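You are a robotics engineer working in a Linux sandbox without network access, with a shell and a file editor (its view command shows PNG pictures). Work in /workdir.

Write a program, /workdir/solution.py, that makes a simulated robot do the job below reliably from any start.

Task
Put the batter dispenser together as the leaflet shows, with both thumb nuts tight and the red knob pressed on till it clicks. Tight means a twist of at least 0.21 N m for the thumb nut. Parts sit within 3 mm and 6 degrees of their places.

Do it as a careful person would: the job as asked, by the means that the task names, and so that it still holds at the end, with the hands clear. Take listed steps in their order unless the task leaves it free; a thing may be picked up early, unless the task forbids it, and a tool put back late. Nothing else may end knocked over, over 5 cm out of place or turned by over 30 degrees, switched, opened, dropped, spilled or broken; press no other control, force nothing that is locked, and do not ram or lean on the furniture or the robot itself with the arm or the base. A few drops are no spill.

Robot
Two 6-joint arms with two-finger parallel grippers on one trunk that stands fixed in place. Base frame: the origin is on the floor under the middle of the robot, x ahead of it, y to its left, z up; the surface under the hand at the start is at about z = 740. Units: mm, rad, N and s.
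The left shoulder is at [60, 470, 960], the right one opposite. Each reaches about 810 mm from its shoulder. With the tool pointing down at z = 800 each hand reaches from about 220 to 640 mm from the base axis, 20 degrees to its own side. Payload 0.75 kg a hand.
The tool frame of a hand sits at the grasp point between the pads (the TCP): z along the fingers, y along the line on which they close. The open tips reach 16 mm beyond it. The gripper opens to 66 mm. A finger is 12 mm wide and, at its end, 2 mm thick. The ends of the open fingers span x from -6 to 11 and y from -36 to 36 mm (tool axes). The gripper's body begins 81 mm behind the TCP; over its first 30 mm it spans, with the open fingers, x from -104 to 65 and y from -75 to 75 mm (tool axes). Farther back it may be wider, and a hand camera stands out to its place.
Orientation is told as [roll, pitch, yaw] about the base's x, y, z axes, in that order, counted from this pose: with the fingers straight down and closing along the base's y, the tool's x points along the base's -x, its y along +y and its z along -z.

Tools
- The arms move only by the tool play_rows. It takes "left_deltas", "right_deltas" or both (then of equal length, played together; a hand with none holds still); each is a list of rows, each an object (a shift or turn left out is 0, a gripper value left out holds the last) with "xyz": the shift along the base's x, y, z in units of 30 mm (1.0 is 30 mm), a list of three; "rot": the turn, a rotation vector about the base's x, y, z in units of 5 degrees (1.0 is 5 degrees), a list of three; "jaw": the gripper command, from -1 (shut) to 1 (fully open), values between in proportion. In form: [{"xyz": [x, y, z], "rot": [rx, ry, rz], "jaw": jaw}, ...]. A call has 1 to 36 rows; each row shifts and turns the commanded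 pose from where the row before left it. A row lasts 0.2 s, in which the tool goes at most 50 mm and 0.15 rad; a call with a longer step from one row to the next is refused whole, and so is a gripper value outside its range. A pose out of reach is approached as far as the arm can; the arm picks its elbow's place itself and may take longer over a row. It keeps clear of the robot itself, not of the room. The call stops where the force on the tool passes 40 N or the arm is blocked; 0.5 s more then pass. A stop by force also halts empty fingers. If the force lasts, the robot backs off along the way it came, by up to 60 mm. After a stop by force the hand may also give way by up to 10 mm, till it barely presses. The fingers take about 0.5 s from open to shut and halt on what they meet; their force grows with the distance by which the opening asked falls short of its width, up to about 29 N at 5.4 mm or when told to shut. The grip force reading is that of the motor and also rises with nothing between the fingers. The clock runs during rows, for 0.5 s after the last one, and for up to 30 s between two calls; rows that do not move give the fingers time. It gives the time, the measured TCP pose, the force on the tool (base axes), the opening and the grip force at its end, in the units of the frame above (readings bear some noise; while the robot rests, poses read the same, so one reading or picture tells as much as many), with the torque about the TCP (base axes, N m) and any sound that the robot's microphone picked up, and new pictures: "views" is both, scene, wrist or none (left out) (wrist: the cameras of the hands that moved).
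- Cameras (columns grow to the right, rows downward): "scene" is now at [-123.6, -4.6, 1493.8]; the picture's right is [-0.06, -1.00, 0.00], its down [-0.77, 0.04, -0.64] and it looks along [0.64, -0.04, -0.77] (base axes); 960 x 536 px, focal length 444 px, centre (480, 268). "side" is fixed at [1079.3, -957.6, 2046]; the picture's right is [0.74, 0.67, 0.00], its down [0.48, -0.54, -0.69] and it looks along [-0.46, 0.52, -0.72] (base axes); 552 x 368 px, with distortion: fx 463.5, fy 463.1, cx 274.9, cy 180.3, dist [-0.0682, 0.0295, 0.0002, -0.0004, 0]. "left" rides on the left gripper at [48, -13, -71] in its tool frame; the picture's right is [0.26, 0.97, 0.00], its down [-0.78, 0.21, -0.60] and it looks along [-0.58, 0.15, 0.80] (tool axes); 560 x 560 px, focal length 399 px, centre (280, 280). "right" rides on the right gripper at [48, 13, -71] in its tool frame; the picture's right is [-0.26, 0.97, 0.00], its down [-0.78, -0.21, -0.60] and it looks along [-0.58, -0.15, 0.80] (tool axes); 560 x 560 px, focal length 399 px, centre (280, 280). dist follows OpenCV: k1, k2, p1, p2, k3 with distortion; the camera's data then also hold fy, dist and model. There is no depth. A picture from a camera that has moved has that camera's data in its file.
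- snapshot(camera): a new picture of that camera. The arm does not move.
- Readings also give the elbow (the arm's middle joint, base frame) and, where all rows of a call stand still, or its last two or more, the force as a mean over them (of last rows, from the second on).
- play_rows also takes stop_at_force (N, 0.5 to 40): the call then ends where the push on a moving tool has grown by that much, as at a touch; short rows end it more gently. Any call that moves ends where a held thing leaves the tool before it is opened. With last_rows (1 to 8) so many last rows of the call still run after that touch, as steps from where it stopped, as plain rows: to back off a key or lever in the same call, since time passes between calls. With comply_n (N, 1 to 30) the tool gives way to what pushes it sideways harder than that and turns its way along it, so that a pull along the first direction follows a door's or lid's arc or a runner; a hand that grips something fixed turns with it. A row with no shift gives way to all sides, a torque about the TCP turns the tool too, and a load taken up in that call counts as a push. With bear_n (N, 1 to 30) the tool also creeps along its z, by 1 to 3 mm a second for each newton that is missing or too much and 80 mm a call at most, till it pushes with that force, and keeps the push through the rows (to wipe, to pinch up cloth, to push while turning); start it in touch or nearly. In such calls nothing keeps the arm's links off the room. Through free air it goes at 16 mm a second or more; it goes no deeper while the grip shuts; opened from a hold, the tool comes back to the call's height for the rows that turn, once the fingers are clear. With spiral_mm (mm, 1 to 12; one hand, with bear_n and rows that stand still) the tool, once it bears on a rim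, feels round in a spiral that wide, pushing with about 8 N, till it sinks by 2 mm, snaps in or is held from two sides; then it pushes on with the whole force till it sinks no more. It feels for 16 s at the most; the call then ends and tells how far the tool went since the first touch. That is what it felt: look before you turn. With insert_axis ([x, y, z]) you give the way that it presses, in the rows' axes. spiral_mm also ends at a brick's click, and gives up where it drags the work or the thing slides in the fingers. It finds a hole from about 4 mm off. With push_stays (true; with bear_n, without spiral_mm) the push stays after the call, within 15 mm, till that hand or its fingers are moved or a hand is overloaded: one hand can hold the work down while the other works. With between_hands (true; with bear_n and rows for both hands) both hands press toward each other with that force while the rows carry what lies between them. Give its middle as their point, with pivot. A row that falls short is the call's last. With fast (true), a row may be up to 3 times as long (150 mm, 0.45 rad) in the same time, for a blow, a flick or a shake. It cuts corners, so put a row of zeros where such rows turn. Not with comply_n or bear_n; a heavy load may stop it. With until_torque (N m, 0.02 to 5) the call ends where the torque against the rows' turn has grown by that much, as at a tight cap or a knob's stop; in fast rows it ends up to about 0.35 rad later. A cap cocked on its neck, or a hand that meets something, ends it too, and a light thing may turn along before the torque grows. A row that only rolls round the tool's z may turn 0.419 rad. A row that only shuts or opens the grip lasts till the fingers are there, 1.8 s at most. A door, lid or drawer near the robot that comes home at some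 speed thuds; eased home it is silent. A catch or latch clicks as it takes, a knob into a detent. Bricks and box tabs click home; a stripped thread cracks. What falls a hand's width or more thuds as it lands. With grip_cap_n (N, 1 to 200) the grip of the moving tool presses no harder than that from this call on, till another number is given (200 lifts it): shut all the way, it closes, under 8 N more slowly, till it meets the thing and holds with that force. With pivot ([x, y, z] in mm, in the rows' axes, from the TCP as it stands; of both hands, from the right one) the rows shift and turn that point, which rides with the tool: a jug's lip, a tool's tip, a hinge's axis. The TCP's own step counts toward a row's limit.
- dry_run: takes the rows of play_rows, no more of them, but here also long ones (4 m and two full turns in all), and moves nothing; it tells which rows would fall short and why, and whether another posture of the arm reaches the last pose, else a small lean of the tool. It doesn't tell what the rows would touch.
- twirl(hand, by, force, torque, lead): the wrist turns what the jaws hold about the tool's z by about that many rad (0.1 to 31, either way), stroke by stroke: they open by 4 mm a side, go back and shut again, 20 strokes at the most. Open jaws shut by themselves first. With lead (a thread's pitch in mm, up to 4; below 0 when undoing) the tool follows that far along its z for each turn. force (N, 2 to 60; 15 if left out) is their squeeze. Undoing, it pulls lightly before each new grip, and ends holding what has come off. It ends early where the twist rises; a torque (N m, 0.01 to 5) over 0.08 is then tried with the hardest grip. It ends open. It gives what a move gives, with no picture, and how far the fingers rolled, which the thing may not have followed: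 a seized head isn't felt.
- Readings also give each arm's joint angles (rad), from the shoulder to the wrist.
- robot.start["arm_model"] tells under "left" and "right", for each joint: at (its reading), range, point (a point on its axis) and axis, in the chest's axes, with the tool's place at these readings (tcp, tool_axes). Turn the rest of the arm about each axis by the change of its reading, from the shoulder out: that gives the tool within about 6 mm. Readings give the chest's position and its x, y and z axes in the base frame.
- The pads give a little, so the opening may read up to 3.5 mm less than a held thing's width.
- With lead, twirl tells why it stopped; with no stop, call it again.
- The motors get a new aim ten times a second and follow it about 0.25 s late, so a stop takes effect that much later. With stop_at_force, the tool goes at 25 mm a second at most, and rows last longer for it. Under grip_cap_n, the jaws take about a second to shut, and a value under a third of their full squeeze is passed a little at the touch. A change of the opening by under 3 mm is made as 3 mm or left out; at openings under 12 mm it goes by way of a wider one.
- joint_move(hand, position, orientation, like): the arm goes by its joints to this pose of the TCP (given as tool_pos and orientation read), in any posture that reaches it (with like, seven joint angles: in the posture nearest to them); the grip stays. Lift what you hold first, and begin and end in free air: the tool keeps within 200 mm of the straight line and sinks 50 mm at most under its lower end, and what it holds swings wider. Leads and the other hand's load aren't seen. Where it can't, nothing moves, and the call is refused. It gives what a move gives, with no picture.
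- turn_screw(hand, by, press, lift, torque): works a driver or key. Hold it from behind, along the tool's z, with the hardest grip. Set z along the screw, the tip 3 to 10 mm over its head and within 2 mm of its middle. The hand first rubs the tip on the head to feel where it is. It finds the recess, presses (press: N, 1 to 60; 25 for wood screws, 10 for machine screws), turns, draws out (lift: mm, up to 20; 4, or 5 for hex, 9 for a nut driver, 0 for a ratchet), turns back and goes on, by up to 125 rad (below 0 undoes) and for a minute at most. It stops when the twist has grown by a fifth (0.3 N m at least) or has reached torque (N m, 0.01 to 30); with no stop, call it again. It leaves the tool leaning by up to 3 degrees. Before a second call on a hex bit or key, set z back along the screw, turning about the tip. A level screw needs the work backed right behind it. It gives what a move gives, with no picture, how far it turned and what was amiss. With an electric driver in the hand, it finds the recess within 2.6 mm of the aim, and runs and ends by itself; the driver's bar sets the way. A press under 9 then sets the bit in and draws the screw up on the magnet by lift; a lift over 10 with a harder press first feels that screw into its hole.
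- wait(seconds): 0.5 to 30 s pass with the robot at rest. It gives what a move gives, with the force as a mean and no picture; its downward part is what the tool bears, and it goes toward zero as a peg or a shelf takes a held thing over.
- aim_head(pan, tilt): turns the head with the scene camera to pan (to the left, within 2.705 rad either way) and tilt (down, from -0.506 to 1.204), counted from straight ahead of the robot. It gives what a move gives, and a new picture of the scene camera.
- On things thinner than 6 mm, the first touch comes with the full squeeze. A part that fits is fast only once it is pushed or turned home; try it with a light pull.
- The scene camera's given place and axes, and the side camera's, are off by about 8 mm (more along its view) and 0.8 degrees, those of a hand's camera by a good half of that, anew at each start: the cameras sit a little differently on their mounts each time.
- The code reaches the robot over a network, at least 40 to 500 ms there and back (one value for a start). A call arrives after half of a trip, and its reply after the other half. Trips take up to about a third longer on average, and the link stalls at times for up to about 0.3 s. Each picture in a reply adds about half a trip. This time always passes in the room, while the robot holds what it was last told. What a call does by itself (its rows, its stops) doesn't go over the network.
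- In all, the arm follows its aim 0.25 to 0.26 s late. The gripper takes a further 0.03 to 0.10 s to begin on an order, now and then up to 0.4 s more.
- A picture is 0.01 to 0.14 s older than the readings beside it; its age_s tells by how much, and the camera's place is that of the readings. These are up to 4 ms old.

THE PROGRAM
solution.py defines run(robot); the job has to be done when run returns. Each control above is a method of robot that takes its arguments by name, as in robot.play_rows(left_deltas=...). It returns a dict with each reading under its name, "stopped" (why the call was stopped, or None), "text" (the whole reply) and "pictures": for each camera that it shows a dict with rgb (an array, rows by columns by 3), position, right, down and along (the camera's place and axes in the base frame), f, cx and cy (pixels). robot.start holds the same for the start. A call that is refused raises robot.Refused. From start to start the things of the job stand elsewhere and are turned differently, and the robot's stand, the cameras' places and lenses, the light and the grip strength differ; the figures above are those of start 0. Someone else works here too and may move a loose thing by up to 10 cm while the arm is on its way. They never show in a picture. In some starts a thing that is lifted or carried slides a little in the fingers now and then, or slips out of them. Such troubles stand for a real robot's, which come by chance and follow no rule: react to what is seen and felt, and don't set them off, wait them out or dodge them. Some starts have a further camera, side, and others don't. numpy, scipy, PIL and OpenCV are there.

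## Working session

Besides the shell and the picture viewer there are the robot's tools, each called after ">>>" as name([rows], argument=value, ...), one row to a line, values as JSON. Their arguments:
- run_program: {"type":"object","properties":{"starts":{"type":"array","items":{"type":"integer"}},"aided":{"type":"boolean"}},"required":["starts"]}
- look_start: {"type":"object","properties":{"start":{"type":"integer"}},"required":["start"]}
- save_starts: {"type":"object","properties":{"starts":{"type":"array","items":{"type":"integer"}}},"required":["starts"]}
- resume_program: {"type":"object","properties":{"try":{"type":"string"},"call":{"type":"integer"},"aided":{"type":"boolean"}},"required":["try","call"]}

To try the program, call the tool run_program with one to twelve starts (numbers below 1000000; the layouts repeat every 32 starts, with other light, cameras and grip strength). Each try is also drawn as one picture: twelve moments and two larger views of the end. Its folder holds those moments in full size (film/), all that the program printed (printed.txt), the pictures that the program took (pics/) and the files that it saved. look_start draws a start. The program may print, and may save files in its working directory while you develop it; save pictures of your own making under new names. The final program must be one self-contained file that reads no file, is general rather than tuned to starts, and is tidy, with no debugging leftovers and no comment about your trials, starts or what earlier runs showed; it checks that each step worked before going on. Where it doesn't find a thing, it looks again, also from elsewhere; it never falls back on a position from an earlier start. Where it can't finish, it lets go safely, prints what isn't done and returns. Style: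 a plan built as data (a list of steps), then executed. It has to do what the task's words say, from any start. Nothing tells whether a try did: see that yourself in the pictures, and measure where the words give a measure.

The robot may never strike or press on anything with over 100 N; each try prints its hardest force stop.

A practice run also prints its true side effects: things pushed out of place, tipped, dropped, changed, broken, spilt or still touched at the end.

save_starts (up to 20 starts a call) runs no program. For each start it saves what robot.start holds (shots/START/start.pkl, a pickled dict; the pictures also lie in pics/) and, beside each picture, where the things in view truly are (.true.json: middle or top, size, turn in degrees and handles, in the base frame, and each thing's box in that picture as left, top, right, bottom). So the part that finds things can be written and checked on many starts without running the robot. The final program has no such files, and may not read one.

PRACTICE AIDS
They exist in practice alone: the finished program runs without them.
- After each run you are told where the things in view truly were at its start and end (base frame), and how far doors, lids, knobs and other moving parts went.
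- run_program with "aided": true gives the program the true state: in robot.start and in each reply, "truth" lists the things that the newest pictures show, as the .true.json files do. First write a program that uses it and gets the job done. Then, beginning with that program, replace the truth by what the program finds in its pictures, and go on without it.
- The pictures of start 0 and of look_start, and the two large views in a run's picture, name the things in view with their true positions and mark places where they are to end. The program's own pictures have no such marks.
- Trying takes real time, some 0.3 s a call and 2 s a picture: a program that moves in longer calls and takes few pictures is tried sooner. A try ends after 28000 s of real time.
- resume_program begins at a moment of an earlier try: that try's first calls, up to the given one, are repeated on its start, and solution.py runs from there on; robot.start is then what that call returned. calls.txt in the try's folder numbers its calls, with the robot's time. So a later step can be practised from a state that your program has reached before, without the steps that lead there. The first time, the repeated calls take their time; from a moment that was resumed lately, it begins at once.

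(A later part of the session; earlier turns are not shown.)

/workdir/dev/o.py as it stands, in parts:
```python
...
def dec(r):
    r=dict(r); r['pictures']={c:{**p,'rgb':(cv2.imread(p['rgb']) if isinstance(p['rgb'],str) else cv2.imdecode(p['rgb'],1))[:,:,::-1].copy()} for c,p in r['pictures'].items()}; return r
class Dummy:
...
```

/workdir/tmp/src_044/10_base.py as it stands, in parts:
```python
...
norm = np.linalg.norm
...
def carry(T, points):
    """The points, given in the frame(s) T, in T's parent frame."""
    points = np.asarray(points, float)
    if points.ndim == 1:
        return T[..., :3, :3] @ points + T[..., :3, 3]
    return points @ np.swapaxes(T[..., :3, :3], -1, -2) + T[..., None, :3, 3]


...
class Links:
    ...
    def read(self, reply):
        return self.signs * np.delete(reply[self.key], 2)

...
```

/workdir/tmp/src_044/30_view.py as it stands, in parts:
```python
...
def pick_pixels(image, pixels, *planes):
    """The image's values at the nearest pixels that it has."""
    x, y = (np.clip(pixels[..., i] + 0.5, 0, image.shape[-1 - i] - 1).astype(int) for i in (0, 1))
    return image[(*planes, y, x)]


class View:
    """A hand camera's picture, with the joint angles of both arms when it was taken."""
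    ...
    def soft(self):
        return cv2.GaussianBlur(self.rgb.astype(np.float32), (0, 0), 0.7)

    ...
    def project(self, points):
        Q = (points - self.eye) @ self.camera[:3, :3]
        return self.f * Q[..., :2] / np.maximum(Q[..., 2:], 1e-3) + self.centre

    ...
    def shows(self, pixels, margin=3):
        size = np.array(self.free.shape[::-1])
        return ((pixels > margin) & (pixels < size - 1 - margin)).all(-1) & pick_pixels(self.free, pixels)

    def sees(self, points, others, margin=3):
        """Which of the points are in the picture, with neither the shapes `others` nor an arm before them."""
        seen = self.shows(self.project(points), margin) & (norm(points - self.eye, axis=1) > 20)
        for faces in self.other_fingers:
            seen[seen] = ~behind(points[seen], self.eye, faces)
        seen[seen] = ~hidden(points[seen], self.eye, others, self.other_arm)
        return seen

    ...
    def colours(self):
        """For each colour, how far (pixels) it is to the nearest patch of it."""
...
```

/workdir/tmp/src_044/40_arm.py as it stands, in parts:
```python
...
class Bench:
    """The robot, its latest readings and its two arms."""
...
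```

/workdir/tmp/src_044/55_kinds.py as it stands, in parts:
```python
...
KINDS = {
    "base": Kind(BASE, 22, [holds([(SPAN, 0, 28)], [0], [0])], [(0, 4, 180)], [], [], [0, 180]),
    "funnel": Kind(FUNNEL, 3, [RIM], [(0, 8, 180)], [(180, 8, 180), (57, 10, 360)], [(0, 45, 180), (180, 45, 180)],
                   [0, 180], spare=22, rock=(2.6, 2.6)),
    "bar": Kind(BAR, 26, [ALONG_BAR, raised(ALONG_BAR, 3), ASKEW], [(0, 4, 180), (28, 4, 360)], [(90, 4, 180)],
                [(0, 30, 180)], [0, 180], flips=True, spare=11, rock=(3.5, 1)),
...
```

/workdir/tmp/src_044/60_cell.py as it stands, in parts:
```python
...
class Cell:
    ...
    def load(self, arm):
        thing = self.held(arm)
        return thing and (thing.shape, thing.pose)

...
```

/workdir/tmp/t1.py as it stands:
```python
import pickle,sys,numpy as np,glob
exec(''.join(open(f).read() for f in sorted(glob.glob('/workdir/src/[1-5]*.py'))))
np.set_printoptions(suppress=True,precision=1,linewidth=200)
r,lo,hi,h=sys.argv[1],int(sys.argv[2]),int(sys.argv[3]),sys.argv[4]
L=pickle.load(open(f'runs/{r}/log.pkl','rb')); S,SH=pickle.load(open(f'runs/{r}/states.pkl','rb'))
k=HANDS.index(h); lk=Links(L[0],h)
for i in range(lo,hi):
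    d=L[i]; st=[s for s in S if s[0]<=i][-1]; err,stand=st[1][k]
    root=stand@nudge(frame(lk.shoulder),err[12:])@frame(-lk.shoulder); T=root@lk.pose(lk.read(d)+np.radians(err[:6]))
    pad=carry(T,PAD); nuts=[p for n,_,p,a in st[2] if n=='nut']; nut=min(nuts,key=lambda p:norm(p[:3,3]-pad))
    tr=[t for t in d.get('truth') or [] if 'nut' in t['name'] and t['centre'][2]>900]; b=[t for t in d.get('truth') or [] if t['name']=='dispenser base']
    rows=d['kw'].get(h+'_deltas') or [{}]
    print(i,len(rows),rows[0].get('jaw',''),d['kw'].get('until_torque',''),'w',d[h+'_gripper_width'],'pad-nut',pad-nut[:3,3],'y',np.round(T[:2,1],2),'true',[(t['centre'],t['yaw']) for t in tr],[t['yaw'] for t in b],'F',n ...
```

```bash
cd /workdir; cat > tmp/t8.py <<'E'
import pickle,numpy as np,glob,sys,re
for r in sorted(glob.glob(sys.argv[1])):
    L=pickle.load(open(f'{r}/log.pkl','rb')); N=[]; txt=open(f'{r}/notes.txt').read()
    marks={}
    for m in re.finditer(r'\[(\d+)\] (stroke \w+ 4 (\S+)|pull (\S+) (\S+)|DONE screw)',txt):
        if m[3]: marks[int(m[1])+1]=f'|{m[2][7]}{float(m[3]):.0f}'
        elif m[4]: marks[int(m[1])+1]=f':{float(m[4])*100:.0f}/{float(m[5])*10:.0f}'
    for i,d in enumerate(L):
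        for t in d.get('truth') or []:
            if 'nut' in t['name'] and 905<t['centre'][2]<923 and t['tilt']<10:
                p=np.array(t['centre'][:2]); n=next((n for n in N if np.linalg.norm(n['p']-p)<40),None)
                post=[u for u in d['truth'] if 'post' in u['name'] and np.linalg.norm(np.array(u['centre'][:2])-p)<20]
                if n is None: n=dict(p=p,y=t['yaw'],tot=0,zs={},at=[],post=post and post[0]['yaw']); N.append(n)
                if post and n['post']!=[]: n['tot']+=(post[0]['yaw']-n['post']+45)%90-45
                if post: n['post']=post[0]['yaw']
                n['tot']+=(n['y']-t['yaw']+90)%360-90; n['y']=t['yaw']; n['p']=p; n['zs'].setdefault(t['centre'][2],int(n['tot']))
        if i in marks and N:
            m=marks[i]
            if m[0]=='|': head=m; continue
            h='left' if head[1]=='l' else 'right'; n=min(N,key=lambda n:np.linalg.norm(np.array(d[h+'_tool_pos'][:2])-n['p']))
            if head!=n.get('head') or n.get('last',0)<i-30: n['at'].append(head)
            n['head']=head; n['last']=i; n['at'].append(f"{int(n['tot'])-2160}{m}")
    F=np.median([d[h+'_finger_force'] for d in L for h in('left','right') if d['kw'].get('grip_cap_n')==28 and h+'_deltas' in d['kw']])
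    for n in N:
        if n['at']: print(r[-2:],f'F{F:.0f}','z',n['zs'].get(920),' '.join(n['at']))
E
python3 tmp/t8.py 'runs/044_*'
```

```text
32 F26 z 391 |l10 68:46/6 75:44/6 80:36/6 |l10 83:40/6 87:39/6 95:52/6
32 F26 z 356 |r20 32:48/6 37:48/6 41:42/6 |r20 44:40/6 47:47/6 51:47/6
33 F26 z 357 |l10 31:35/8 36:41/8 41:42/8 |l10 46:47/8 51:47/8 57:47/6
33 F26 z 357 |r0 50:44/8 55:43/8 61:50/8 |r0 67:40/8 71:43/8 78:56/8
34 F25 z 359 |r40 32:40/8 36:37/4 40:44/8 |r40 42:35/8 45:31/8 47:41/8
34 F25 z 324 |l20 -134:5/0 -89:9/0 -47:7/0 -4:12/0 24:37/8 30:41/8 |l20 35:37/8 39:41/8 43:39/4
38 F27 z 356 |l10 32:35/6 44:41/6 49:43/6 |l10 55:42/6 60:42/6 63:37/6
38 F27 z 356 |r0 29:44/6 33:47/6 35:45/6 |r0 39:45/6 41:45/6 43:35/6
40 F26 z 354 |l20 31:45/8 36:39/5 40:44/8 |l20 43:37/8 47:41/8 53:48/5
40 F26 z 358 |r0 40:48/8 43:47/8 45:41/8 |r0 48:37/8 51:34/8 55:51/5
45 F26 z 358 |l10 27:42/3 36:45/7 40:40/7 |l10 44:34/7 48:41/7 55:49/3
45 F26 z 355 |r10 20:36/4 32:46/7 37:46/7 |r10 41:45/7 44:42/7 48:56/3
50 F26 z 478 |l0 70:41/8 78:46/8 83:39/8 |l0 87:44/8 95:48/8 101:55/5
50 F26 z 357 |r0 42:45/8 46:45/8 50:46/8 |r0 53:41/8 57:40/8 62:52/5
52 F26 z 360 |r30 29:41/8 33:38/8 46:40/8 |r30 52:39/8 58:46/8 63:51/8
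52 F26 z 357 |r0 42:42/8 47:33/11 53:43/8 |r0 59:44/8 64:45/8 70:49/5
53 F24 z 356 |l0 24:40/7 30:36/7 35:40/7 |l0 38:39/7 44:41/7 50:41/7
53 F24 z 358 |l10 30:45/7 33:42/7 37:38/7 |l10 40:46/7 42:44/7 45:42/7
59 F26 z 358 |r40 46:35/7 51:32/7 56:34/7 |r40 59:36/11 64:39/7 71:42/3
59 F26 z 354 |r10 31:49/7 35:44/7 38:46/7 |r10 43:39/7 47:46/7 52:57/3
60 F26 z 357 |r10 39:47/5 43:49/5 46:43/5 |r10 49:40/5 53:41/5 56:40/5
60 F26 z 358 |r0 27:43/5 32:40/5 38:40/5 |r0 42:40/5 47:47/5 51:42/5
78 F26 z 478 |l20 87:39/8 90:35/8 91:30/8 |l20 93:30/8 95:33/8 98:38/6
78 F26 z 359 |l10 25:40/8 28:34/8 32:30/8 |l10 36:35/8 40:36/8 44:44/6
```

```bash
cd /workdir; n=$(grep -n "HEARD thud" runs/044_start32/notes.txt | cut -d: -f1); sed -n "$((n-14)),$((n+16))p" runs/044_start32/notes.txt | grep -v agree | cut -c1-150; echo; grep "nut\|TROUBLE" runs/044_start38/notes.txt | sed -n 1,48p | cut -c1-130
```

```text
[435] refit nut 1.7 [ 0.26  0.45  0.62 -0.37  0.91  0.05] 0.68 375
[435]   lined [ 0.21  0.28  0.07 -0.02  0.03 -0.06] [ 0.09  0.49 -0.18 -0.53 -0.2   0.08]
[435] sits nut True [-0.36 -0.14  0.7   0.45  0.1  -0.02]
[444] refit base 1.0 [-0.02  0.   -0.02  0.    0.01  0.05] 0.76 329
[444] refit nut 3.4 [-0.2  -1.11 -0.31  0.03 -0.48  0.  ] 0.79 569
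[444]   lined [-0.07  0.11  0.11 -0.    0.    0.02] [-0.04 -0.    0.06  0.03  0.07 -0.  ]
[444] sits nut True [ 0.21 -0.5  -0.28  0.06 -0.42 -0.06]
[444] DONE set the first thumb nut on
[444] stroke left 9 20.0
[448] refit nut 2.0 [ 0.38 -0.18 -0.03  0.02 -0.08  0.  ] 0.76 182
[454] turn 119.95 2.48 0.03 
[455] HEARD thud
[462] refit nut 6.0 [ 9.74 12.02  0.83  5.09 17.78 -0.04] 0.27 201
[467] refit nut 6.0 [ 8.95 11.94  0.65 -2.05  3.86  0.01] 0.28 183
[474] refit nut 2.0 [-5.07  2.61 -1.33 -1.25 -1.31  0.01] 0.15 545
[474] TROUBLE the fingers missed the nut
[482] refit base 2.0 [-0.07  1.64  1.14  0.02  0.02  0.01] 0.75 635
[483] sought nut [423.72  29.64 740.  ] 0 False
[491]    maybe nut 0.47 0.22 417 [ 486.73   28.49  767.47 -179.22  151.18]
[491]    maybe nut 0.44 0.24 328 [590.43  17.7  755.5  -92.83 140.34]
[491]    maybe nut 0.43 0.28 708 [564.95 128.21 760.71 -89.53 157.88]
[491]    maybe nut 0.42 0.19 418 [ 418.83    4.34  766.92 -133.66  156.15]
[491]    maybe nut 0.4 0.28 569 [587.73 119.77 752.59 -90.   163.73]
[491]    maybe nut 0.37 0.28 584 [587.48  36.05 752.04 -90.08 162.2 ]
[491]    maybe nut 0.43 0.36 207 [ 519.33  -55.49  767.46 -104.34   93.49]
[491]    maybe nut 0.42 0.28 303 [464.99   7.79 770.27 -18.46  92.62]
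[491]    maybe nut 0.41 0.23 218 [ 508.7   -33.62  769.1  -107.44   76.43]
[491]    maybe nut 0.36 0.12 370 [439.45  10.58 766.57 107.77  81.7 ]

[67]    maybe nut 0.65 0.66 1320 [ 354.78 -224.93  759.37   -0.03  172.62]
[67]    maybe nut 0.51 0.39 994 [ 353.82 -227.93  759.86  175.17   74.18]
[67]    maybe nut 0.47 0.32 1172 [ 391.86 -343.96  751.36    2.18   90.71]
[67]    maybe nut 0.45 0.36 893 [ 273.68 -340.02  754.56  -98.1    91.56]
[67]    maybe nut 0.61 0.58 920 [ 356.16 -224.52  755.77 -114.38   45.31]
[67]    maybe nut 0.48 0.44 989 [481.41 184.6  758.16 112.69  49.88]
[67]    maybe nut 0.65 0.71 940 [ 353.63 -225.09  756.85    0.05    5.79]
[82]    maybe nut 0.49 0.5 153 [ 339.64 -152.09  761.29    0.63  161.62]
[82]    maybe nut 0.39 0.27 536 [ 265.76 -330.32  757.08 -177.71  139.6 ]
[82]    maybe nut 0.39 0.41 181 [ 332.45 -132.98  751.85   -0.32  167.09]
[82]    maybe nut 0.42 0.34 580 [ 263.37 -326.17  753.05  -90.09  108.18]
[82]    maybe nut 0.38 0.44 116 [ 334.25 -122.68  754.54  -78.24   80.29]
[82]    maybe nut 0.36 0.22 430 [ 229.37 -219.14  753.53  -83.62   67.74]
[82]    maybe nut 0.4 0.18 444 [ 265.6  -326.8   753.1    77.06   49.39]
[82]    maybe nut 0.37 0.23 101 [ 328.21 -123.92  750.9   149.33   36.19]
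[82]    maybe nut 0.35 0.26 400 [ 234.96 -236.58  748.56 -109.95   33.79]
[82] found nut 0.5 [ 339.64 -152.09  761.29    0.63  161.62]
[82] sought nut [ 310. -270.  740.] 3 True
[90] sought nut [ 339.64 -152.09  761.29] 3 False
[96]    maybe nut 0.41 0.26 612 [303.63 -70.16 749.76   0.6  138.21]
[96]    maybe nut 0.4 0.25 618 [303.23 -70.81 750.51   0.5  138.26]
[96]    maybe nut 0.5 0.29 677 [304.61 -63.41 764.61  95.55  90.76]
[96]    maybe nut 0.49 0.3 368 [297.55  11.62 753.2   92.19  88.72]
[96]    maybe nut 0.47 0.4 434 [ 226.35 -111.41  753.28   90.51   98.26]
[96]    maybe nut 0.46 0.33 602 [305.88 -45.26 763.6  -93.13 104.08]
[96]    maybe nut 0.44 0.36 464 [232.25 -90.6  753.54 -89.5   81.77]
[96]    maybe nut 0.43 0.27 538 [305.07 -23.54 764.24 -85.14 102.32]
[96]    maybe nut 0.48 0.26 445 [ 303.61  -71.53  749.9  -148.35   37.55]
[96]    maybe nut 0.37 0.31 228 [ 416.06  -66.91  765.5  -176.94   49.  ]
[96]    maybe nut 0.37 0.33 534 [ 375.51 -117.17  768.05    0.45   43.07]
[96]    maybe nut 0.36 0.34 422 [362.12 -35.38 751.72  92.01  57.17]
[96]    maybe nut 0.36 0.35 407 [360.71  -2.27 751.85  92.73  55.82]
[96]    maybe nut 0.36 0.25 435 [303.17 -62.59 748.59  -0.14   5.85]
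[96] sought nut [310. -90. 740.] 3 False
[104]    maybe nut 0.38 0.42 580 [281.53 162.03 758.87   1.87 158.28]
[104]    maybe nut 0.36 0.32 318 [259.36 172.22 745.73   0.   179.04]
[104]    maybe nut 0.4 0.4 684 [279.93 161.35 761.73 141.16 153.42]
[104]    maybe nut 0.49 0.36 621 [ 281.07  160.46  760.71 -177.29   76.16]
[104]    maybe nut 0.47 0.38 209 [240.56 179.85 754.12 158.19  88.14]
[104]    maybe nut 0.45 0.39 536 [235.73  83.67 754.37  91.52  92.17]
[104]    maybe nut 0.45 0.34 599 [235.78 112.97 754.28  92.04  91.57]
[104]    maybe nut 0.39 0.32 535 [235.77 133.04 754.45  91.22  92.15]
[104]    maybe nut 0.39 0.34 378 [236.14 157.43 754.36  87.47  91.3 ]
[104]    maybe nut 0.5 0.35 270 [256.42 172.54 750.47 -90.01  40.43]
[104]    maybe nut 0.43 0.77 452 [280.24 163.88 757.98 179.81   4.22]
[104]    maybe nut 0.41 0.24 254 [ 227.24   19.39  750.62 -119.72   36.71]
[104]    maybe nut 0.35 0.23 335 [301.1  -51.81 750.68  34.78  48.16]
[104]    maybe nut 0.35 0.84 436 [280.29 164.55 757.56  -0.01   1.75]
```

```bash
cd /workdir; python3 tmp/t1.py 044_start32 448 458 left | cut -c1-180; python3 - <<'E'
import pickle
L=pickle.load(open('/workdir/runs/044_start32/log.pkl','rb')); last=None
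for i in range(425,460):
    d=L[i]; tr=[(t['centre'],t['yaw'],t['tilt']) for t in d.get('truth') or [] if 'nut' in t['name'] or 'bridge' in t['name']]
    if tr!=last: print(i,tr); last=tr
E
grep "found nut\|sought nut\|TROUBLE\|workplace" runs/044_start38/notes.txt | sed -n 1,30p | cut -c1-130; grep -n "\[67\].*maybe nut" runs/044_start38/notes.txt | wc -l
```

```text
448 1   w 43.6 pad-nut [-9.5 -0.9 43. ] y [-0.1  1. ] true [([424.0, 30.0, 921.0], 105.0)] [127.0] F [  8.6 -14.9   1.2]
449 9   w 43.6 pad-nut [-2.4 -0.1 17.2] y [-0.1  1. ] true [([424.0, 30.0, 921.0], 105.0)] [127.0] F [ 0.5 -3.   0.2]
450 5   w 43.6 pad-nut [-2.4 -1.6 16.2] y [-0.1  1. ] true [([424.0, 30.0, 921.0], 105.0)] [127.0] F [-5.7  9.1 -3.1]
451 5   w 43.6 pad-nut [-1.1 -1.6 15.7] y [-0.1  1. ] true [([424.0, 30.0, 921.0], 105.0)] [127.0] F [  8.4 -12.4   2.4]
452 5   w 43.6 pad-nut [-1.7 -0.2 12. ] y [-0.1  1. ] true [([424.0, 30.0, 921.0], 105.0)] [127.0] F [  6.9 -12.7   0.6]
453 7 -1.0  w 26.4 pad-nut [-1.7 -0.2 12. ] y [-0.1  1. ] true [([423.0, 32.0, 922.0], 109.0)] [127.0] F [ 5.1 -8.4  0. ]
454 28  0.14 w 26.4 pad-nut [ 1.2  2.2 15.6] y [ 0.9 -0.4] true [([424.0, 32.0, 925.0], -11.0)] [127.0] F [ 1.5 -2.3 -0.2]
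455 3 0.33333333333333326  w 44.4 pad-nut [ 1.2  2.2 16. ] y [ 0.9 -0.4] true [] [127.0] F [-5.3  5.4 -3.2]
456 28   w 44.4 pad-nut [ 1.  -0.3 16.6] y [-0.1  1. ] true [] [127.0] F [ 5.6 -9.8  1.4]
457 5   w 44.4 pad-nut [-0.7  1.9 13.2] y [-0.1  1. ] true [] [127.0] F [ 1.3 -3.3 -0.3]
425 [([471.0, -31.0, 903.0], -52.0, 0), ([271.0, 40.0, 748.0], -58.0, 0), ([425.0, 30.0, 930.0], 105.0, 0)]
426 [([471.0, -31.0, 903.0], -52.0, 0), ([271.0, 40.0, 748.0], -58.0, 0), ([424.0, 31.0, 927.0], 104.0, 1)]
427 [([472.0, -32.0, 903.0], -52.0, 0), ([271.0, 40.0, 748.0], -58.0, 0), ([426.0, 29.0, 925.0], 104.0, 0)]
428 [([472.0, -31.0, 903.0], -53.0, 0), ([271.0, 40.0, 748.0], -58.0, 0), ([424.0, 30.0, 922.0], 105.0, 1)]
429 [([471.0, -31.0, 903.0], -53.0, 0), ([271.0, 40.0, 748.0], -58.0, 0), ([424.0, 30.0, 921.0], 105.0, 0)]
430 [([471.0, -30.0, 903.0], -53.0, 0), ([271.0, 40.0, 748.0], -58.0, 0), ([424.0, 31.0, 921.0], 105.0, 1)]
431 [([471.0, -31.0, 903.0], -53.0, 0), ([271.0, 40.0, 748.0], -58.0, 0), ([424.0, 31.0, 922.0], 105.0, 1)]
433 [([471.0, -30.0, 903.0], -53.0, 0), ([271.0, 40.0, 748.0], -58.0, 0), ([424.0, 31.0, 922.0], 105.0, 1)]
434 [([471.0, -30.0, 903.0], -53.0, 0), ([271.0, 40.0, 748.0], -58.0, 0), ([424.0, 31.0, 922.0], 105.0, 0)]
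436 [([471.0, -31.0, 903.0], -53.0, 0), ([271.0, 40.0, 748.0], -58.0, 0), ([424.0, 30.0, 921.0], 105.0, 0)]
453 [([471.0, -30.0, 903.0], -53.0, 0), ([271.0, 40.0, 748.0], -58.0, 0), ([423.0, 32.0, 922.0], 109.0, 0)]
454 [([471.0, -31.0, 903.0], -53.0, 0), ([271.0, 40.0, 748.0], -58.0, 0), ([424.0, 32.0, 925.0], -11.0, 0)]
455 [([471.0, -31.0, 903.0], -53.0, 0), ([271.0, 40.0, 748.0], -58.0, 0), ([570.0, 248.0, 762.0], -71.0, 97)]
456 [([471.0, -31.0, 903.0], -53.0, 0), ([271.0, 40.0, 748.0], -58.0, 0), ([550.0, 322.0, 754.0], -104.0, 90)]
[67] workplace [-45.19 -48.74   0.11] 0.7
[82] found nut 0.5 [ 339.64 -152.09  761.29    0.63  161.62]
[82] sought nut [ 310. -270.  740.] 3 True
[90] sought nut [ 339.64 -152.09  761.29] 3 False
[96] sought nut [310. -90. 740.] 3 False
[104] found nut 0.84 [280.29 164.55 757.56  -0.01   1.75]
[104] sought nut [310.  90. 740.] 3 True
[110] found nut 0.77 [279.96 164.05 758.09 119.99   0.34]
[110] sought nut [280.29 164.55 757.56] 3 True
[119] sought nut [ 310. -270.  740.] 3 False
[126] sought nut [310. -90. 740.] 3 False
[134] found nut 0.75 [ 227.45    3.69  754.07 -164.22   90.21]
[134] sought nut [310.  90. 740.] 3 True
[142] sought nut [227.45   3.69 754.07] 3 False
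[150] sought nut [310. 270. 740.] 3 False
[159] found nut 0.63 [ 435.87 -152.08  761.24   -0.76  155.17]
[159] sought nut [ 510. -270.  740.] 3 True
[167] sought nut [ 435.87 -152.08  761.24] 3 False
[175] found nut 0.63 [364.5  -87.78 750.79 -87.18  40.95]
[175] sought nut [510. -90. 740.] 3 True
[182] sought nut [364.5  -87.78 750.79] 3 False
[190] found nut 0.62 [482.48 167.16 760.05  -3.89 150.57]
[190] sought nut [510.  90. 740.] 3 True
[197] sought nut [482.48 167.16 760.05] 3 False
[204] sought nut [510. 270. 740.] 3 False
[204] TROUBLE the nut is nowhere to be seen
[265] workplace [-0.74 -0.33  0.15] 0.72
[272] found nut 0.67 [ 383.33 -139.54  751.44 -154.4    22.45]
[272] sought nut [ 310. -270.  740.] 3 True
[280] sought nut [ 383.33 -139.54  751.44] 3 False
7
```

```bash
cd /workdir; awk '/^\[204\]/,/TROUBLE/' runs/044_start38/notes.txt | cut -c1-120 | head -14; grep "found nut\|sought nut\|TROUBLE" runs/044_start38/notes.txt | sed -n 30,50p | cut -c1-110; grep "found nut\|sought nut\|TROUBLE" runs/034_start38/notes.txt | head -8 | cut -c1-110; cat tmp/see.py; sed -n 30,149p src/30_view.py
```

```text
[204]    maybe nut 0.35 0.34 599 [500.7  204.41 756.31   0.4  155.09]
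[204]    maybe nut 0.45 0.28 580 [ 499.07  204.96  757.63 -177.37  153.68]
[204]    maybe nut 0.41 0.29 501 [518.41 202.33 759.06 136.13 152.63]
[204]    maybe nut 0.36 0.23 544 [482.03 191.02 759.92 -92.88 153.52]
[204]    maybe nut 0.37 0.2 375 [486.57 192.35 762.04 -83.47  95.62]
[204]    maybe nut 0.36 0.21 365 [519.42 201.27 762.95 104.19  95.69]
[204]    maybe nut 0.45 0.27 411 [486.82 195.51 761.33  57.13  37.1 ]
[204]    maybe nut 0.44 0.32 407 [514.07 204.85 758.09 -56.39  45.66]
[204]    maybe nut 0.42 0.32 339 [482.17 336.87 752.15 158.22  42.26]
[204]    maybe nut 0.41 0.31 202 [527.37 187.01 759.38 -61.79  42.49]
[204]    maybe nut 0.39 0.3 387 [500.05 338.58 750.78 177.93  38.63]
[204]    maybe nut 0.37 0.37 431 [505.28 202.68 760.34  -0.32  28.87]
[204] sought nut [510. 270. 740.] 3 False
[204] TROUBLE the nut is nowhere to be seen
[286] sought nut [310. -90. 740.] 3 True
[293] sought nut [411.64  19.06 767.7 ] 3 False
[301] found nut 0.83 [280.08 164.16 757.23   0.     1.41]
[301] sought nut [310.  90. 740.] 3 True
[307] found nut 0.76 [279.85 164.37 757.54   0.     0.61]
[307] sought nut [280.08 164.16 757.23] 3 True
[316] sought nut [ 310. -270.  740.] 3 False
[323] sought nut [310. -90. 740.] 3 False
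[331] sought nut [310.  90. 740.] 3 False
[338] sought nut [310. 270. 740.] 3 False
[348] found nut 0.64 [ 437.32 -151.59  760.39   -1.79  154.1 ]
[348] sought nut [ 510. -270.  740.] 3 True
[356] sought nut [ 437.32 -151.59  760.39] 3 False
[364] found nut 0.64 [364.72 -91.81 750.58 -87.32  40.1 ]
[364] sought nut [510. -90. 740.] 3 True
[372] sought nut [364.72 -91.81 750.58] 3 False
[381] found nut 0.63 [483.14 164.19 760.54 -45.02 151.63]
[381] sought nut [510.  90. 740.] 3 True
[388] sought nut [483.14 164.19 760.54] 3 False
[395] found nut 0.7 [493.89 315.24 749.37  -0.     0.53]
[395] sought nut [510. 270. 740.] 3 True
[81] found nut 0.52 [ 339.79 -152.1   761.05    0.23  162.55]
[81] sought nut [ 310. -270.  740.] 3 True
[89] sought nut [ 339.79 -152.1   761.05] 3 False
[95] sought nut [310. -90. 740.] 3 False
[103] found nut 0.84 [280.12 164.81 757.38  -0.01   1.47]
[103] sought nut [310.  90. 740.] 3 True
[110] found nut 0.75 [280.19 163.7  757.9   -0.01   1.67]
[110] sought nut [280.12 164.81 757.38] 3 True
"""python3 tmp/see.py RUN call[:thing[:radius]] ... : pictures with the believed state drawn in"""
exec(open('/workdir/dev/o.py').read())
run=sorted(glob.glob(f'/workdir/runs/{sys.argv[1]}*'))[-1]; L=load(run); S,SH=pickle.load(open(run+'/states.pkl','rb'))
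b=Bench(Dummy(dec(L[0]))) if 'left' in L[0]['pictures'] else None
if b is None:
    r=dec(L[0]); r['pictures']={**dec(L[1])['pictures'],**dec(L[2])['pictures']}; b=Bench(Dummy(r))
A={a.name:a for a in b.arms}; ims=[]
def shape(k): s=Shape(); vars(s).update(SH[k]); return s
for arg in sys.argv[2:]:
    w=arg.split(':'); lo,_,hi=w[0].partition('-')
    for i in range(int(lo),int(hi or lo)+1):
      for h in A:
        if h not in L[i]['pictures']: continue
        later=[s for s in S if s[0]>=i] or S[-1:]; st=[s for s in later if s[0]==later[0][0]][-1]
        for a,(e,s) in zip(b.arms,st[1]): a.error,a.stand=e,s
        v=View(dec(L[i]),A[h]); v.n=i
        T=[(n,shape(k),p,A.get(a)) for n,k,p,a in st[2]]; W=[(s,v.anchor(a)@p) for n,s,p,a in T]
        at=r=None
        if len(w)>1:
            c=[carry(P,s.middle if len(w)<4 else [0,0,float(w[3])]) for (n,*_),(s,P) in zip(T,W) if n==w[1]]
            c.sort(key=lambda p:norm(v.project(p)-[280,170])); at=c[0] if c else None; r=float(w[2]) if len(w)>2 else 50
        n=400; im=draw(v,[],at=at,r=r,n=n)
        if at is None: M=np.array([[-560/n,0,559.5],[0,-560/n,559.5]])
        else:
            u=v.project(at); s=r*v.f/norm(v.eye-at); up=v.project(at+[0,0,5])-u; a=np.arctan2(up[0],-up[1]); co,sn=np.cos(a),np.sin(a); k=2*s/n
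            M=np.array([[co*k,-sn*k,0],[sn*k,co*k,0]]); M[:,2]=u-M[:,:2]@[n/2,n/2]
        Mi=cv2.invertAffineTransform(M)
        for j,(nm,s,p,a) in enumerate(T):
            for u in Sight(v,Guess(s,p,[1]*6,arm=a),s.length/3.5,W[:j]+W[j+1:]).pixels(p)[0]: cv2.circle(im,tuple(np.round((Mi@[*u,1])*16).clip(-1e6,1e6).astype(int)),9,(0,255,0) if a else (255,0,255),-1,cv2.LINE_AA,4)
        ims.append(im)
sheet(ims,4 if len(ims)>6 or len(ims)==4 else 3 if len(ims)>2 else 2)
    x, y = (np.clip(pixels[..., i] + 0.5, 0, image.shape[-1 - i] - 1).astype(int) for i in (0, 1))
    return image[(*planes, y, x)]


class View:
    """A hand camera's picture, with the joint angles of both arms when it was taken."""

    def __init__(self, reply, arm):
        picture = reply["pictures"][arm.name]
        self.arm, self.rgb, self.f = arm, picture["rgb"], picture["f"]
        self.centre = np.array([picture["cx"], picture["cy"]]) - 0.5
        axes = np.c_[picture["right"], picture["down"], picture["along"]]
        self.joints = {a: a.links.read(reply) for a in (arm, arm.other)}
        self.openings = {a: reply[a.name + "_gripper_width"] for a in (arm, arm.other)}
        camera = frame(picture["position"], Rotation.from_matrix(axes).as_matrix())
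        self.mount = inverse(arm.links.pose(self.joints[arm])) @ camera
        self.spots = self.distances = None
        self.locate()

    def locate(self):
        """Works out the camera's pose and what the arms hide, by their present calibration."""
        other = self.arm.other
        self.tools = {arm: arm.place(q) for arm, q in self.joints.items()}
        self.other_arm = arm_balls(other, self.joints[other], self.openings[other])
        self.other_fingers = [ConvexHull(carry(self.tools[other], corners)).equations for corners in fingers(self.openings[other])]
        self.move(np.zeros(6))
        self.free = finger_mask(lambda points: self.project(carry(self.tools[self.arm], points)),
                                self.openings[self.arm], self.rgb.shape[:2])

    def move(self, shift):
        self.shift, self.camera = shift, nudge(self.arm.camera(self.joints[self.arm], self.mount), shift)
        self.eye = self.camera[:3, 3]

    def anchor(self, arm):
        """The frame in which a thing's pose is told: the room's, or that of the tool that holds it."""
        return np.eye(4) if arm is None else self.tools[arm]

    @property
    def soft(self):
        return cv2.GaussianBlur(self.rgb.astype(np.float32), (0, 0), 0.7)

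    def slope(self, points, normals):
        """How far each point's image moves along its normal for each mm that the point moves."""
        Q = (points - self.eye) @ self.camera[:3, :3]
        return self.f / Q[:, 2:] * np.c_[normals, -(normals * Q[:, :2]).sum(1) / Q[:, 2]] @ self.camera[:3, :3].T

    def project(self, points):
        Q = (points - self.eye) @ self.camera[:3, :3]
        return self.f * Q[..., :2] / np.maximum(Q[..., 2:], 1e-3) + self.centre

    def rays(self, pixels):
        flat = (np.asarray(pixels, float) - self.centre) / self.f
        return unit(np.concatenate([flat, np.ones_like(flat[..., :1])], -1)) @ self.camera[:3, :3].T

    def shows(self, pixels, margin=3):
        size = np.array(self.free.shape[::-1])
        return ((pixels > margin) & (pixels < size - 1 - margin)).all(-1) & pick_pixels(self.free, pixels)

    def sees(self, points, others, margin=3):
        """Which of the points are in the picture, with neither the shapes `others` nor an arm before them."""
        seen = self.shows(self.project(points), margin) & (norm(points - self.eye, axis=1) > 20)
        for faces in self.other_fingers:
            seen[seen] = ~behind(points[seen], self.eye, faces)
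        seen[seen] = ~hidden(points[seen], self.eye, others, self.other_arm)
        return seen

    @cached_property
    def colours(self):
        """For each colour, how far (pixels) it is to the nearest patch of it."""
        red, green, blue = np.moveaxis(self.soft + 8, 2, 0)
        dim = red < 0.6 * np.percentile(red[self.free], 75)
        patches = {"red": red > 1.55 * np.maximum(green, blue), "teal": np.minimum(green, blue) > 1.1 * red,
                   "dark": dim & (red < 1.5 * blue) & (green < 1.25 * red)}
        patches = {name: ndimage.binary_erosion(patch & self.free) for name, patch in patches.items()}
        return {name: np.minimum(cv2.distanceTransform((~patch).astype(np.uint8), cv2.DIST_L2, 3), 255).astype(np.uint8)
                for name, patch in patches.items()}

    def features(self):
        """Pixels and descriptions of the picture's distinct spots."""
        if self.spots is None:
            mask = ndimage.binary_erosion(self.free, iterations=8).astype(np.uint8)
            sift = cv2.SIFT_create(900, contrastThreshold=0.012)
            keys, marks = sift.detectAndCompute(cv2.cvtColor(self.rgb, cv2.COLOR_RGB2GRAY), mask)
            marks = np.sqrt(marks / marks.sum(1, keepdims=True)) if keys else None
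            self.spots = np.array([key.pt for key in keys]).reshape(-1, 2) - 0.25, marks
        return self.spots

    def edge_distance(self, pixels, normals):
        """How far (pixels) it is to the nearest edge that runs the same way."""
        if self.distances is None:
            tone = np.log(cv2.GaussianBlur(self.soft, (0, 0), 0.9) + 25)
            dx, dy = (cv2.Sobel(tone, cv2.CV_32F, *order) / 8 for order in [(1, 0), (0, 1)])
            channel = (dx * dx + dy * dy).argmax(2)[..., None]
            dx, dy = (np.take_along_axis(d, channel, 2)[..., 0] for d in (dx, dy))
            least = max(0.009, 2.5 * np.median(np.hypot(dx, dy)[self.free]))
            edges = cv2.Canny((1e4 * dx).astype(np.int16), (1e4 * dy).astype(np.int16),
                              1e4 * least, 1.6e4 * least, L2gradient=True) > 0
            way = np.arctan2(dy, dx) * 8 / np.pi
            self.distances = np.zeros((8,) + edges.shape, np.uint8)
            for k in range(8):
                like = edges & self.free & (abs((way - k + 4) % 8 - 4) < 1)
                far = cv2.distanceTransform((~like).astype(np.uint8), cv2.DIST_L2, 3)
                self.distances[k] = np.minimum(4 * far, 255)
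        k = np.round(np.arctan2(normals[..., 1], normals[..., 0]) * 8 / np.pi).astype(int) % 8
        return pick_pixels(self.distances, pixels, k) / np.float32(4)

    def edges_across(self, pixels, normals, reach):
        """Offsets and strengths (0 to 1) of the edges met within `reach` along each normal."""
        steps = np.arange(-reach - 1.5, reach + 1.51, 0.5)
        line = pixels[:, None] + steps[:, None] * normals[:, None]
        along, soft = (normals[:, ::-1] * [-1, 1])[:, None], self.soft
        tones = sum(cv2.remap(soft, (line + a * along).astype(np.float32), None, cv2.INTER_CUBIC,
                              borderMode=cv2.BORDER_REPLICATE) for a in (-1.5, 0, 1.5)) / 3
        slope = np.sqrt(((tones[:, 2:] - tones[:, :-2]) ** 2).mean(2))
        left, middle, right = slope[:, :-2], slope[:, 1:-1], slope[:, 2:]
        contrast = middle / (tones[:, 2:-2].mean(2) + 25)
        peak = (middle > left) & (middle >= right) & (contrast > 0.012)
        offset = steps[2:-2] + 0.25 * (left - right) / np.minimum(left - 2 * middle + right, -1e-9)
        return np.where(peak, offset, 0), np.where(peak, contrast / (contrast + 0.05), 0)
```

```bash
cd /workdir; cat dev/o.py | head -50; cat > tmp/t9.py <<'E'
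exec(open('/workdir/dev/o.py').read())
run=f'/workdir/runs/{sys.argv[1]}'; L=load(run); S,SH=pickle.load(open(run+'/states.pkl','rb'))
b=Bench(Dummy(dec(L[0]))); A={a.name:a for a in b.arms}
st=[s for s in S if s[0]<=110][-1]
for a,(e,s) in zip(b.arms,st[1]): a.error,a.stand=e,s
ims=[]
for P in ([280,164,757],[494,315,749]):
  P=np.array(P,float); n=0
  for i in list(range(1,67))+list(range(97,105))+list(range(198,205)):
    for h in A:
      if h in L[i]['pictures']:
        v=View(dec(L[i]),A[h])
        if v.shows(v.project(P),25) and norm(v.eye-P)<420 and n<8:
            u=v.project(P).astype(int); n+=1; c=v.rgb[u[1]-25:u[1]+25,u[0]-25:u[0]+25]
            print(i,h,round(norm(v.eye-P)),v.soft[u[1],u[0]].round(),np.percentile(v.soft[v.free][:,0],[25,50,75]).round(),pick_pixels(v.colours['dark'],v.project(P)),round(9*v.f/norm(v.eye-P)))
            ims.append(cv2.resize(c,(200,200)))
while len(ims)%6: ims.append(0*ims[0])
cv2.imwrite('tmp/m.png',np.vstack([np.hstack(ims[i:i+6]) for i in range(0,len(ims),6)])[...,::-1])
E
python3 tmp/t9.py 044_start38
```

```text
import os; os.environ['OMP_NUM_THREADS']='1'; os.environ['OPENBLAS_NUM_THREADS']='1'
import glob,pickle,time,sys
for f in sorted(glob.glob('/workdir/src/*.py')): exec(compile(open(f).read(),f,'exec'))
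np.set_printoptions(suppress=True,precision=2,linewidth=200)
AM=pickle.load(open('/workdir/tmp/arm_model.pkl','rb'))
def load(run):
    run=run if '/' in run else sorted(glob.glob(f'/workdir/runs/{run}*'))[-1]
    L=pickle.load(open(run+'/log.pkl','rb')); F={c:sorted(glob.glob(f'{run}/pics/*_{c}.png'),key=lambda f:int(f.split('/')[-1].split('_')[0])) for c in('left','right','scene','side')}
    for r in L:
        for c,p in r['pictures'].items():
            if isinstance(p['rgb'],int): p['rgb']=F[c][p['rgb']]
    return L
def dec(r):
    r=dict(r); r['pictures']={c:{**p,'rgb':(cv2.imread(p['rgb']) if isinstance(p['rgb'],str) else cv2.imdecode(p['rgb'],1))[:,:,::-1].copy()} for c,p in r['pictures'].items()}; return r
class Dummy:
    def __init__(s,r): s.start={'arm_model':AM,**r}
ERR={1:[[-0.25,-0.25,-0.22,-1.41,-3.58,2.99,-2.85,-1.36,2.45,0.02,0.31,0.08],[-0.41,-0.34,0.22,-0.98,-0.75,1.71,-3.5,0.86,-0.87,0.33,0.41,0.01]],
22:[[0.01,0.14,0.52,0.58,0.23,0.33,-2.53,2.28,2.49,-0.25,0.16,-0.01],[0.65,0.17,0.35,-0.91,-0.72,-1.2,-1.38,-2.24,-0.13,0.35,-0.09,-0.01]]}
def views_of(L,arms,pick=lambda i,r:i>0):
    out=[]
    for i,r in enumerate(L):
        for a in arms:
            if a.name in r.get('pictures',{}) and pick(i,r):
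                v=View(dec(r),a); v.n=i; out.append(v)
    return out
def draw(v,items,held=(),at=None,r=None,n=400,count=200,gamma=.75,edges=False,holder=None,others=()):
    im=(255*(v.rgb[:,:,::-1]/255.)**gamma).astype(np.uint8)
    if edges:
        v.edge_distance(np.zeros((1,2)),np.ones((1,2))); im[v.distances.min(0)==0]=(0,255,0)
    if at is None: M=np.array([[-560/n,0,559.5],[0,-560/n,559.5]])
    else:
        at=np.array(at,float); u=v.project(at); s=r*v.f/norm(v.eye-at); up=v.project(at+[0,0,5])-u; a=np.arctan2(up[0],-up[1]); c,sn=np.cos(a),np.sin(a); k=2*s/n
        M=np.array([[c*k,-sn*k,0],[sn*k,c*k,0]]); M[:,2]=u-M[:,:2]@[n/2,n/2]
    im=cv2.warpAffine(im,M,(n,n),flags=cv2.INTER_CUBIC|cv2.WARP_INVERSE_MAP); Mi=cv2.invertAffineTransform(M)
    for its,h,col in((items,False,(255,0,255)),(held,True,(0,255,0))):
        for sh,T in its:
            for u in Sight(v,Guess(sh,T,[1]*6,arm=(holder or v.arm) if h else None),count,others).pixels(T)[0]: cv2.circle(im,tuple(np.round((Mi@[*u,1])*16).astype(int)),9,col,-1,cv2.LINE_AA,4)
    cv2.putText(im,f"{getattr(v,'n','')}{v.arm.name[0]}",(3,14),0,.5,(0,255,0),1)
    return im
def sheet(ims,cols=4,out='/workdir/tmp/m.png'):
    ims=list(ims); H=max(i.shape[0] for i in ims); W=max(i.shape[1] for i in ims)
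    ims=[cv2.copyMakeBorder(i,0,H-i.shape[0],0,W-i.shape[1],0) for i in ims]
    while len(ims)%cols: ims.append(np.zeros_like(ims[0]))
    cv2.imwrite(out,np.vstack([np.hstack(ims[i:i+cols]) for i in range(0,len(ims),cols)]))
def near(views,p,n,m=20): p=np.array(p,float); return sorted([v for v in views if v.shows(v.project(p[None]),m)[0]],key=lambda v:norm(v.eye-p))[:n]
def yaw_of(T):
    return np.degrees(np.arctan2(T[1, 0], T[0, 0]))
def show(T): return np.r_[T[:3,3],yaw_of(T),tilt_of(T)]
5 left 342 [ 85. 128. 159.] [112. 167. 183.] 21 10
9 left 311 [20. 36. 38.] [ 67. 145. 167.] 18 12
99 left 190 [34. 56. 70.] [ 85. 150. 181.] 5 19
101 left 264 [38. 62. 80.] [ 43.  56. 156.] 17 14
104 left 259 [ 73. 112. 138.] [ 58. 126. 167.] 17 14
3 left 348 [46. 69. 86.] [132. 168. 185.] 41 10
7 left 397 [46. 69. 87.] [123. 155. 169.] 42 9
22 left 309 [40. 65. 80.] [131. 150. 176.] 58 12
24 left 348 [183. 253. 254.] [106. 142. 161.] 30 10
26 left 340 [21. 40. 52.] [117. 144. 162.] 40 11
31 left 362 [46. 72. 94.] [128. 156. 173.] 35 10
33 left 360 [39. 65. 83.] [ 68. 114. 168.] 47 10
200 left 239 [35. 55. 72.] [ 52. 110. 145.] 64 15
```

View /workdir/tmp/m.png

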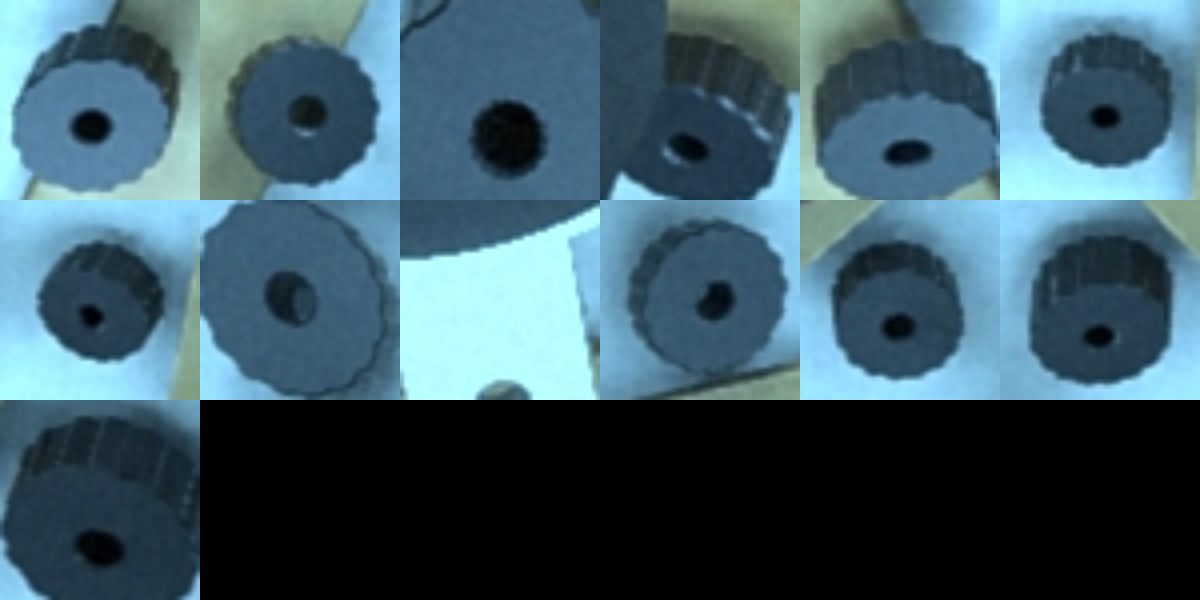

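```bash
cd /workdir; cat > tmp/t10.py <<'E'
exec(open('/workdir/dev/o.py').read())
def tests(v):
    out={}
    s=v.soft+8; white=np.percentile(s[v.free],85,axis=0)
    for nm,(r,g,b),k in [('old',np.moveaxis(s,2,0),1.25),('wb1.3',np.moveaxis(s/white,2,0),1.3),('wb1.45',np.moveaxis(s/white,2,0),1.45),('none',np.moveaxis(s/white,2,0),99)]:
        dim=r<0.6*np.percentile(r[v.free],75)
        out[nm]=dim&(r<1.5*b)&(g<k*r)
    r,g,b=np.moveaxis(s,2,0); out['red']=r>1.55*np.maximum(g,b); out['teal']=np.minimum(g,b)>1.1*r
    r,g,b=np.moveaxis(s/white,2,0); out['redwb']=r>1.55*np.maximum(g,b); out['tealwb']=np.minimum(g,b)>1.1*r
    return {k:ndimage.binary_erosion(p&v.free) for k,p in out.items()},white
def one(run):
    L=load(run); S,SH=pickle.load(open(run+'/states.pkl','rb'))
    b=Bench(Dummy(dec(L[0]))); A={a.name:a for a in b.arms}
    done=int([l for l in open(run+'/notes.txt') if 'DONE find' in l][0].split(']')[0][1:]); st=[s for s in S if s[0]<=done][-1]
    for a,(e,s) in zip(b.arms,st[1]): a.error,a.stand=e,s
    T=[(n,KINDS[n].shape,p) for n,k,p,a in st[2]]; R={}; area={}; W={h:[] for h in A}
    for i in range(1,66):
        for h in A:
            if h not in L[i]['pictures']: continue
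            v=View(dec(L[i]),A[h]); t,w=tests(v); W[h].append(w/w[1])
            for k,p in t.items():
                area.setdefault(k,[]).append(p[v.free].mean()); D=cv2.distanceTransform((~p).astype(np.uint8),cv2.DIST_L2,3)
                for j,(n,sh,P) in enumerate(T):
                    if sh.colour!=('red' if k[:3]=='red' else 'teal' if k[:4]=='teal' else 'dark'): continue
                    c=carry(P,sh.middle)
                    if v.sees(c[None],[(x[1],x[2]) for x in T[:j]+T[j+1:]],10)[0]: R.setdefault(k,{}).setdefault(j,[]).append(pick_pixels(D,v.project(c))<9*v.f/norm(v.eye-c))
    return run[-11:]+' '+' '.join(f'{np.median(W[h],0)[0]:.2f},{np.median(W[h],0)[2]:.2f}' for h in A)+' '+' '.join(f"{k}:{min(np.mean(x) for x in R[k].values()):.1f}/{100*np.mean(area[k]):.0f}" for k in R)
from multiprocessing import Pool
runs=[r for r in sorted(glob.glob('/workdir/runs/0[34]*')) if os.path.exists(r+'/states.pkl') and os.path.exists(r+'/pics') and 'DONE find' in open(r+'/notes.txt').read()]
runs=list({r.split('start')[1]:r for r in runs}.values())
with Pool(8) as p:
    for l in p.imap(one,runs): print(l,flush=True)
E
nproc; timeout 560 python3 tmp/t10.py 2>&1 | tail -50
```

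```text
2
Traceback (most recent call last):
  File "/workdir/tmp/t10.py", line 29, in <module>
    runs=[r for r in sorted(glob.glob('/workdir/runs/0[34]*')) if os.path.exists(r+'/states.pkl') and os.path.exists(r+'/pics') and 'DONE find' in open(r+'/notes.txt').read()]
                                                                                                                                                   ~~~~^^^^^^^^^^^^^^^^
FileNotFoundError: [Errno 2] No such file or directory: '/workdir/runs/030_start1/notes.txt'
```

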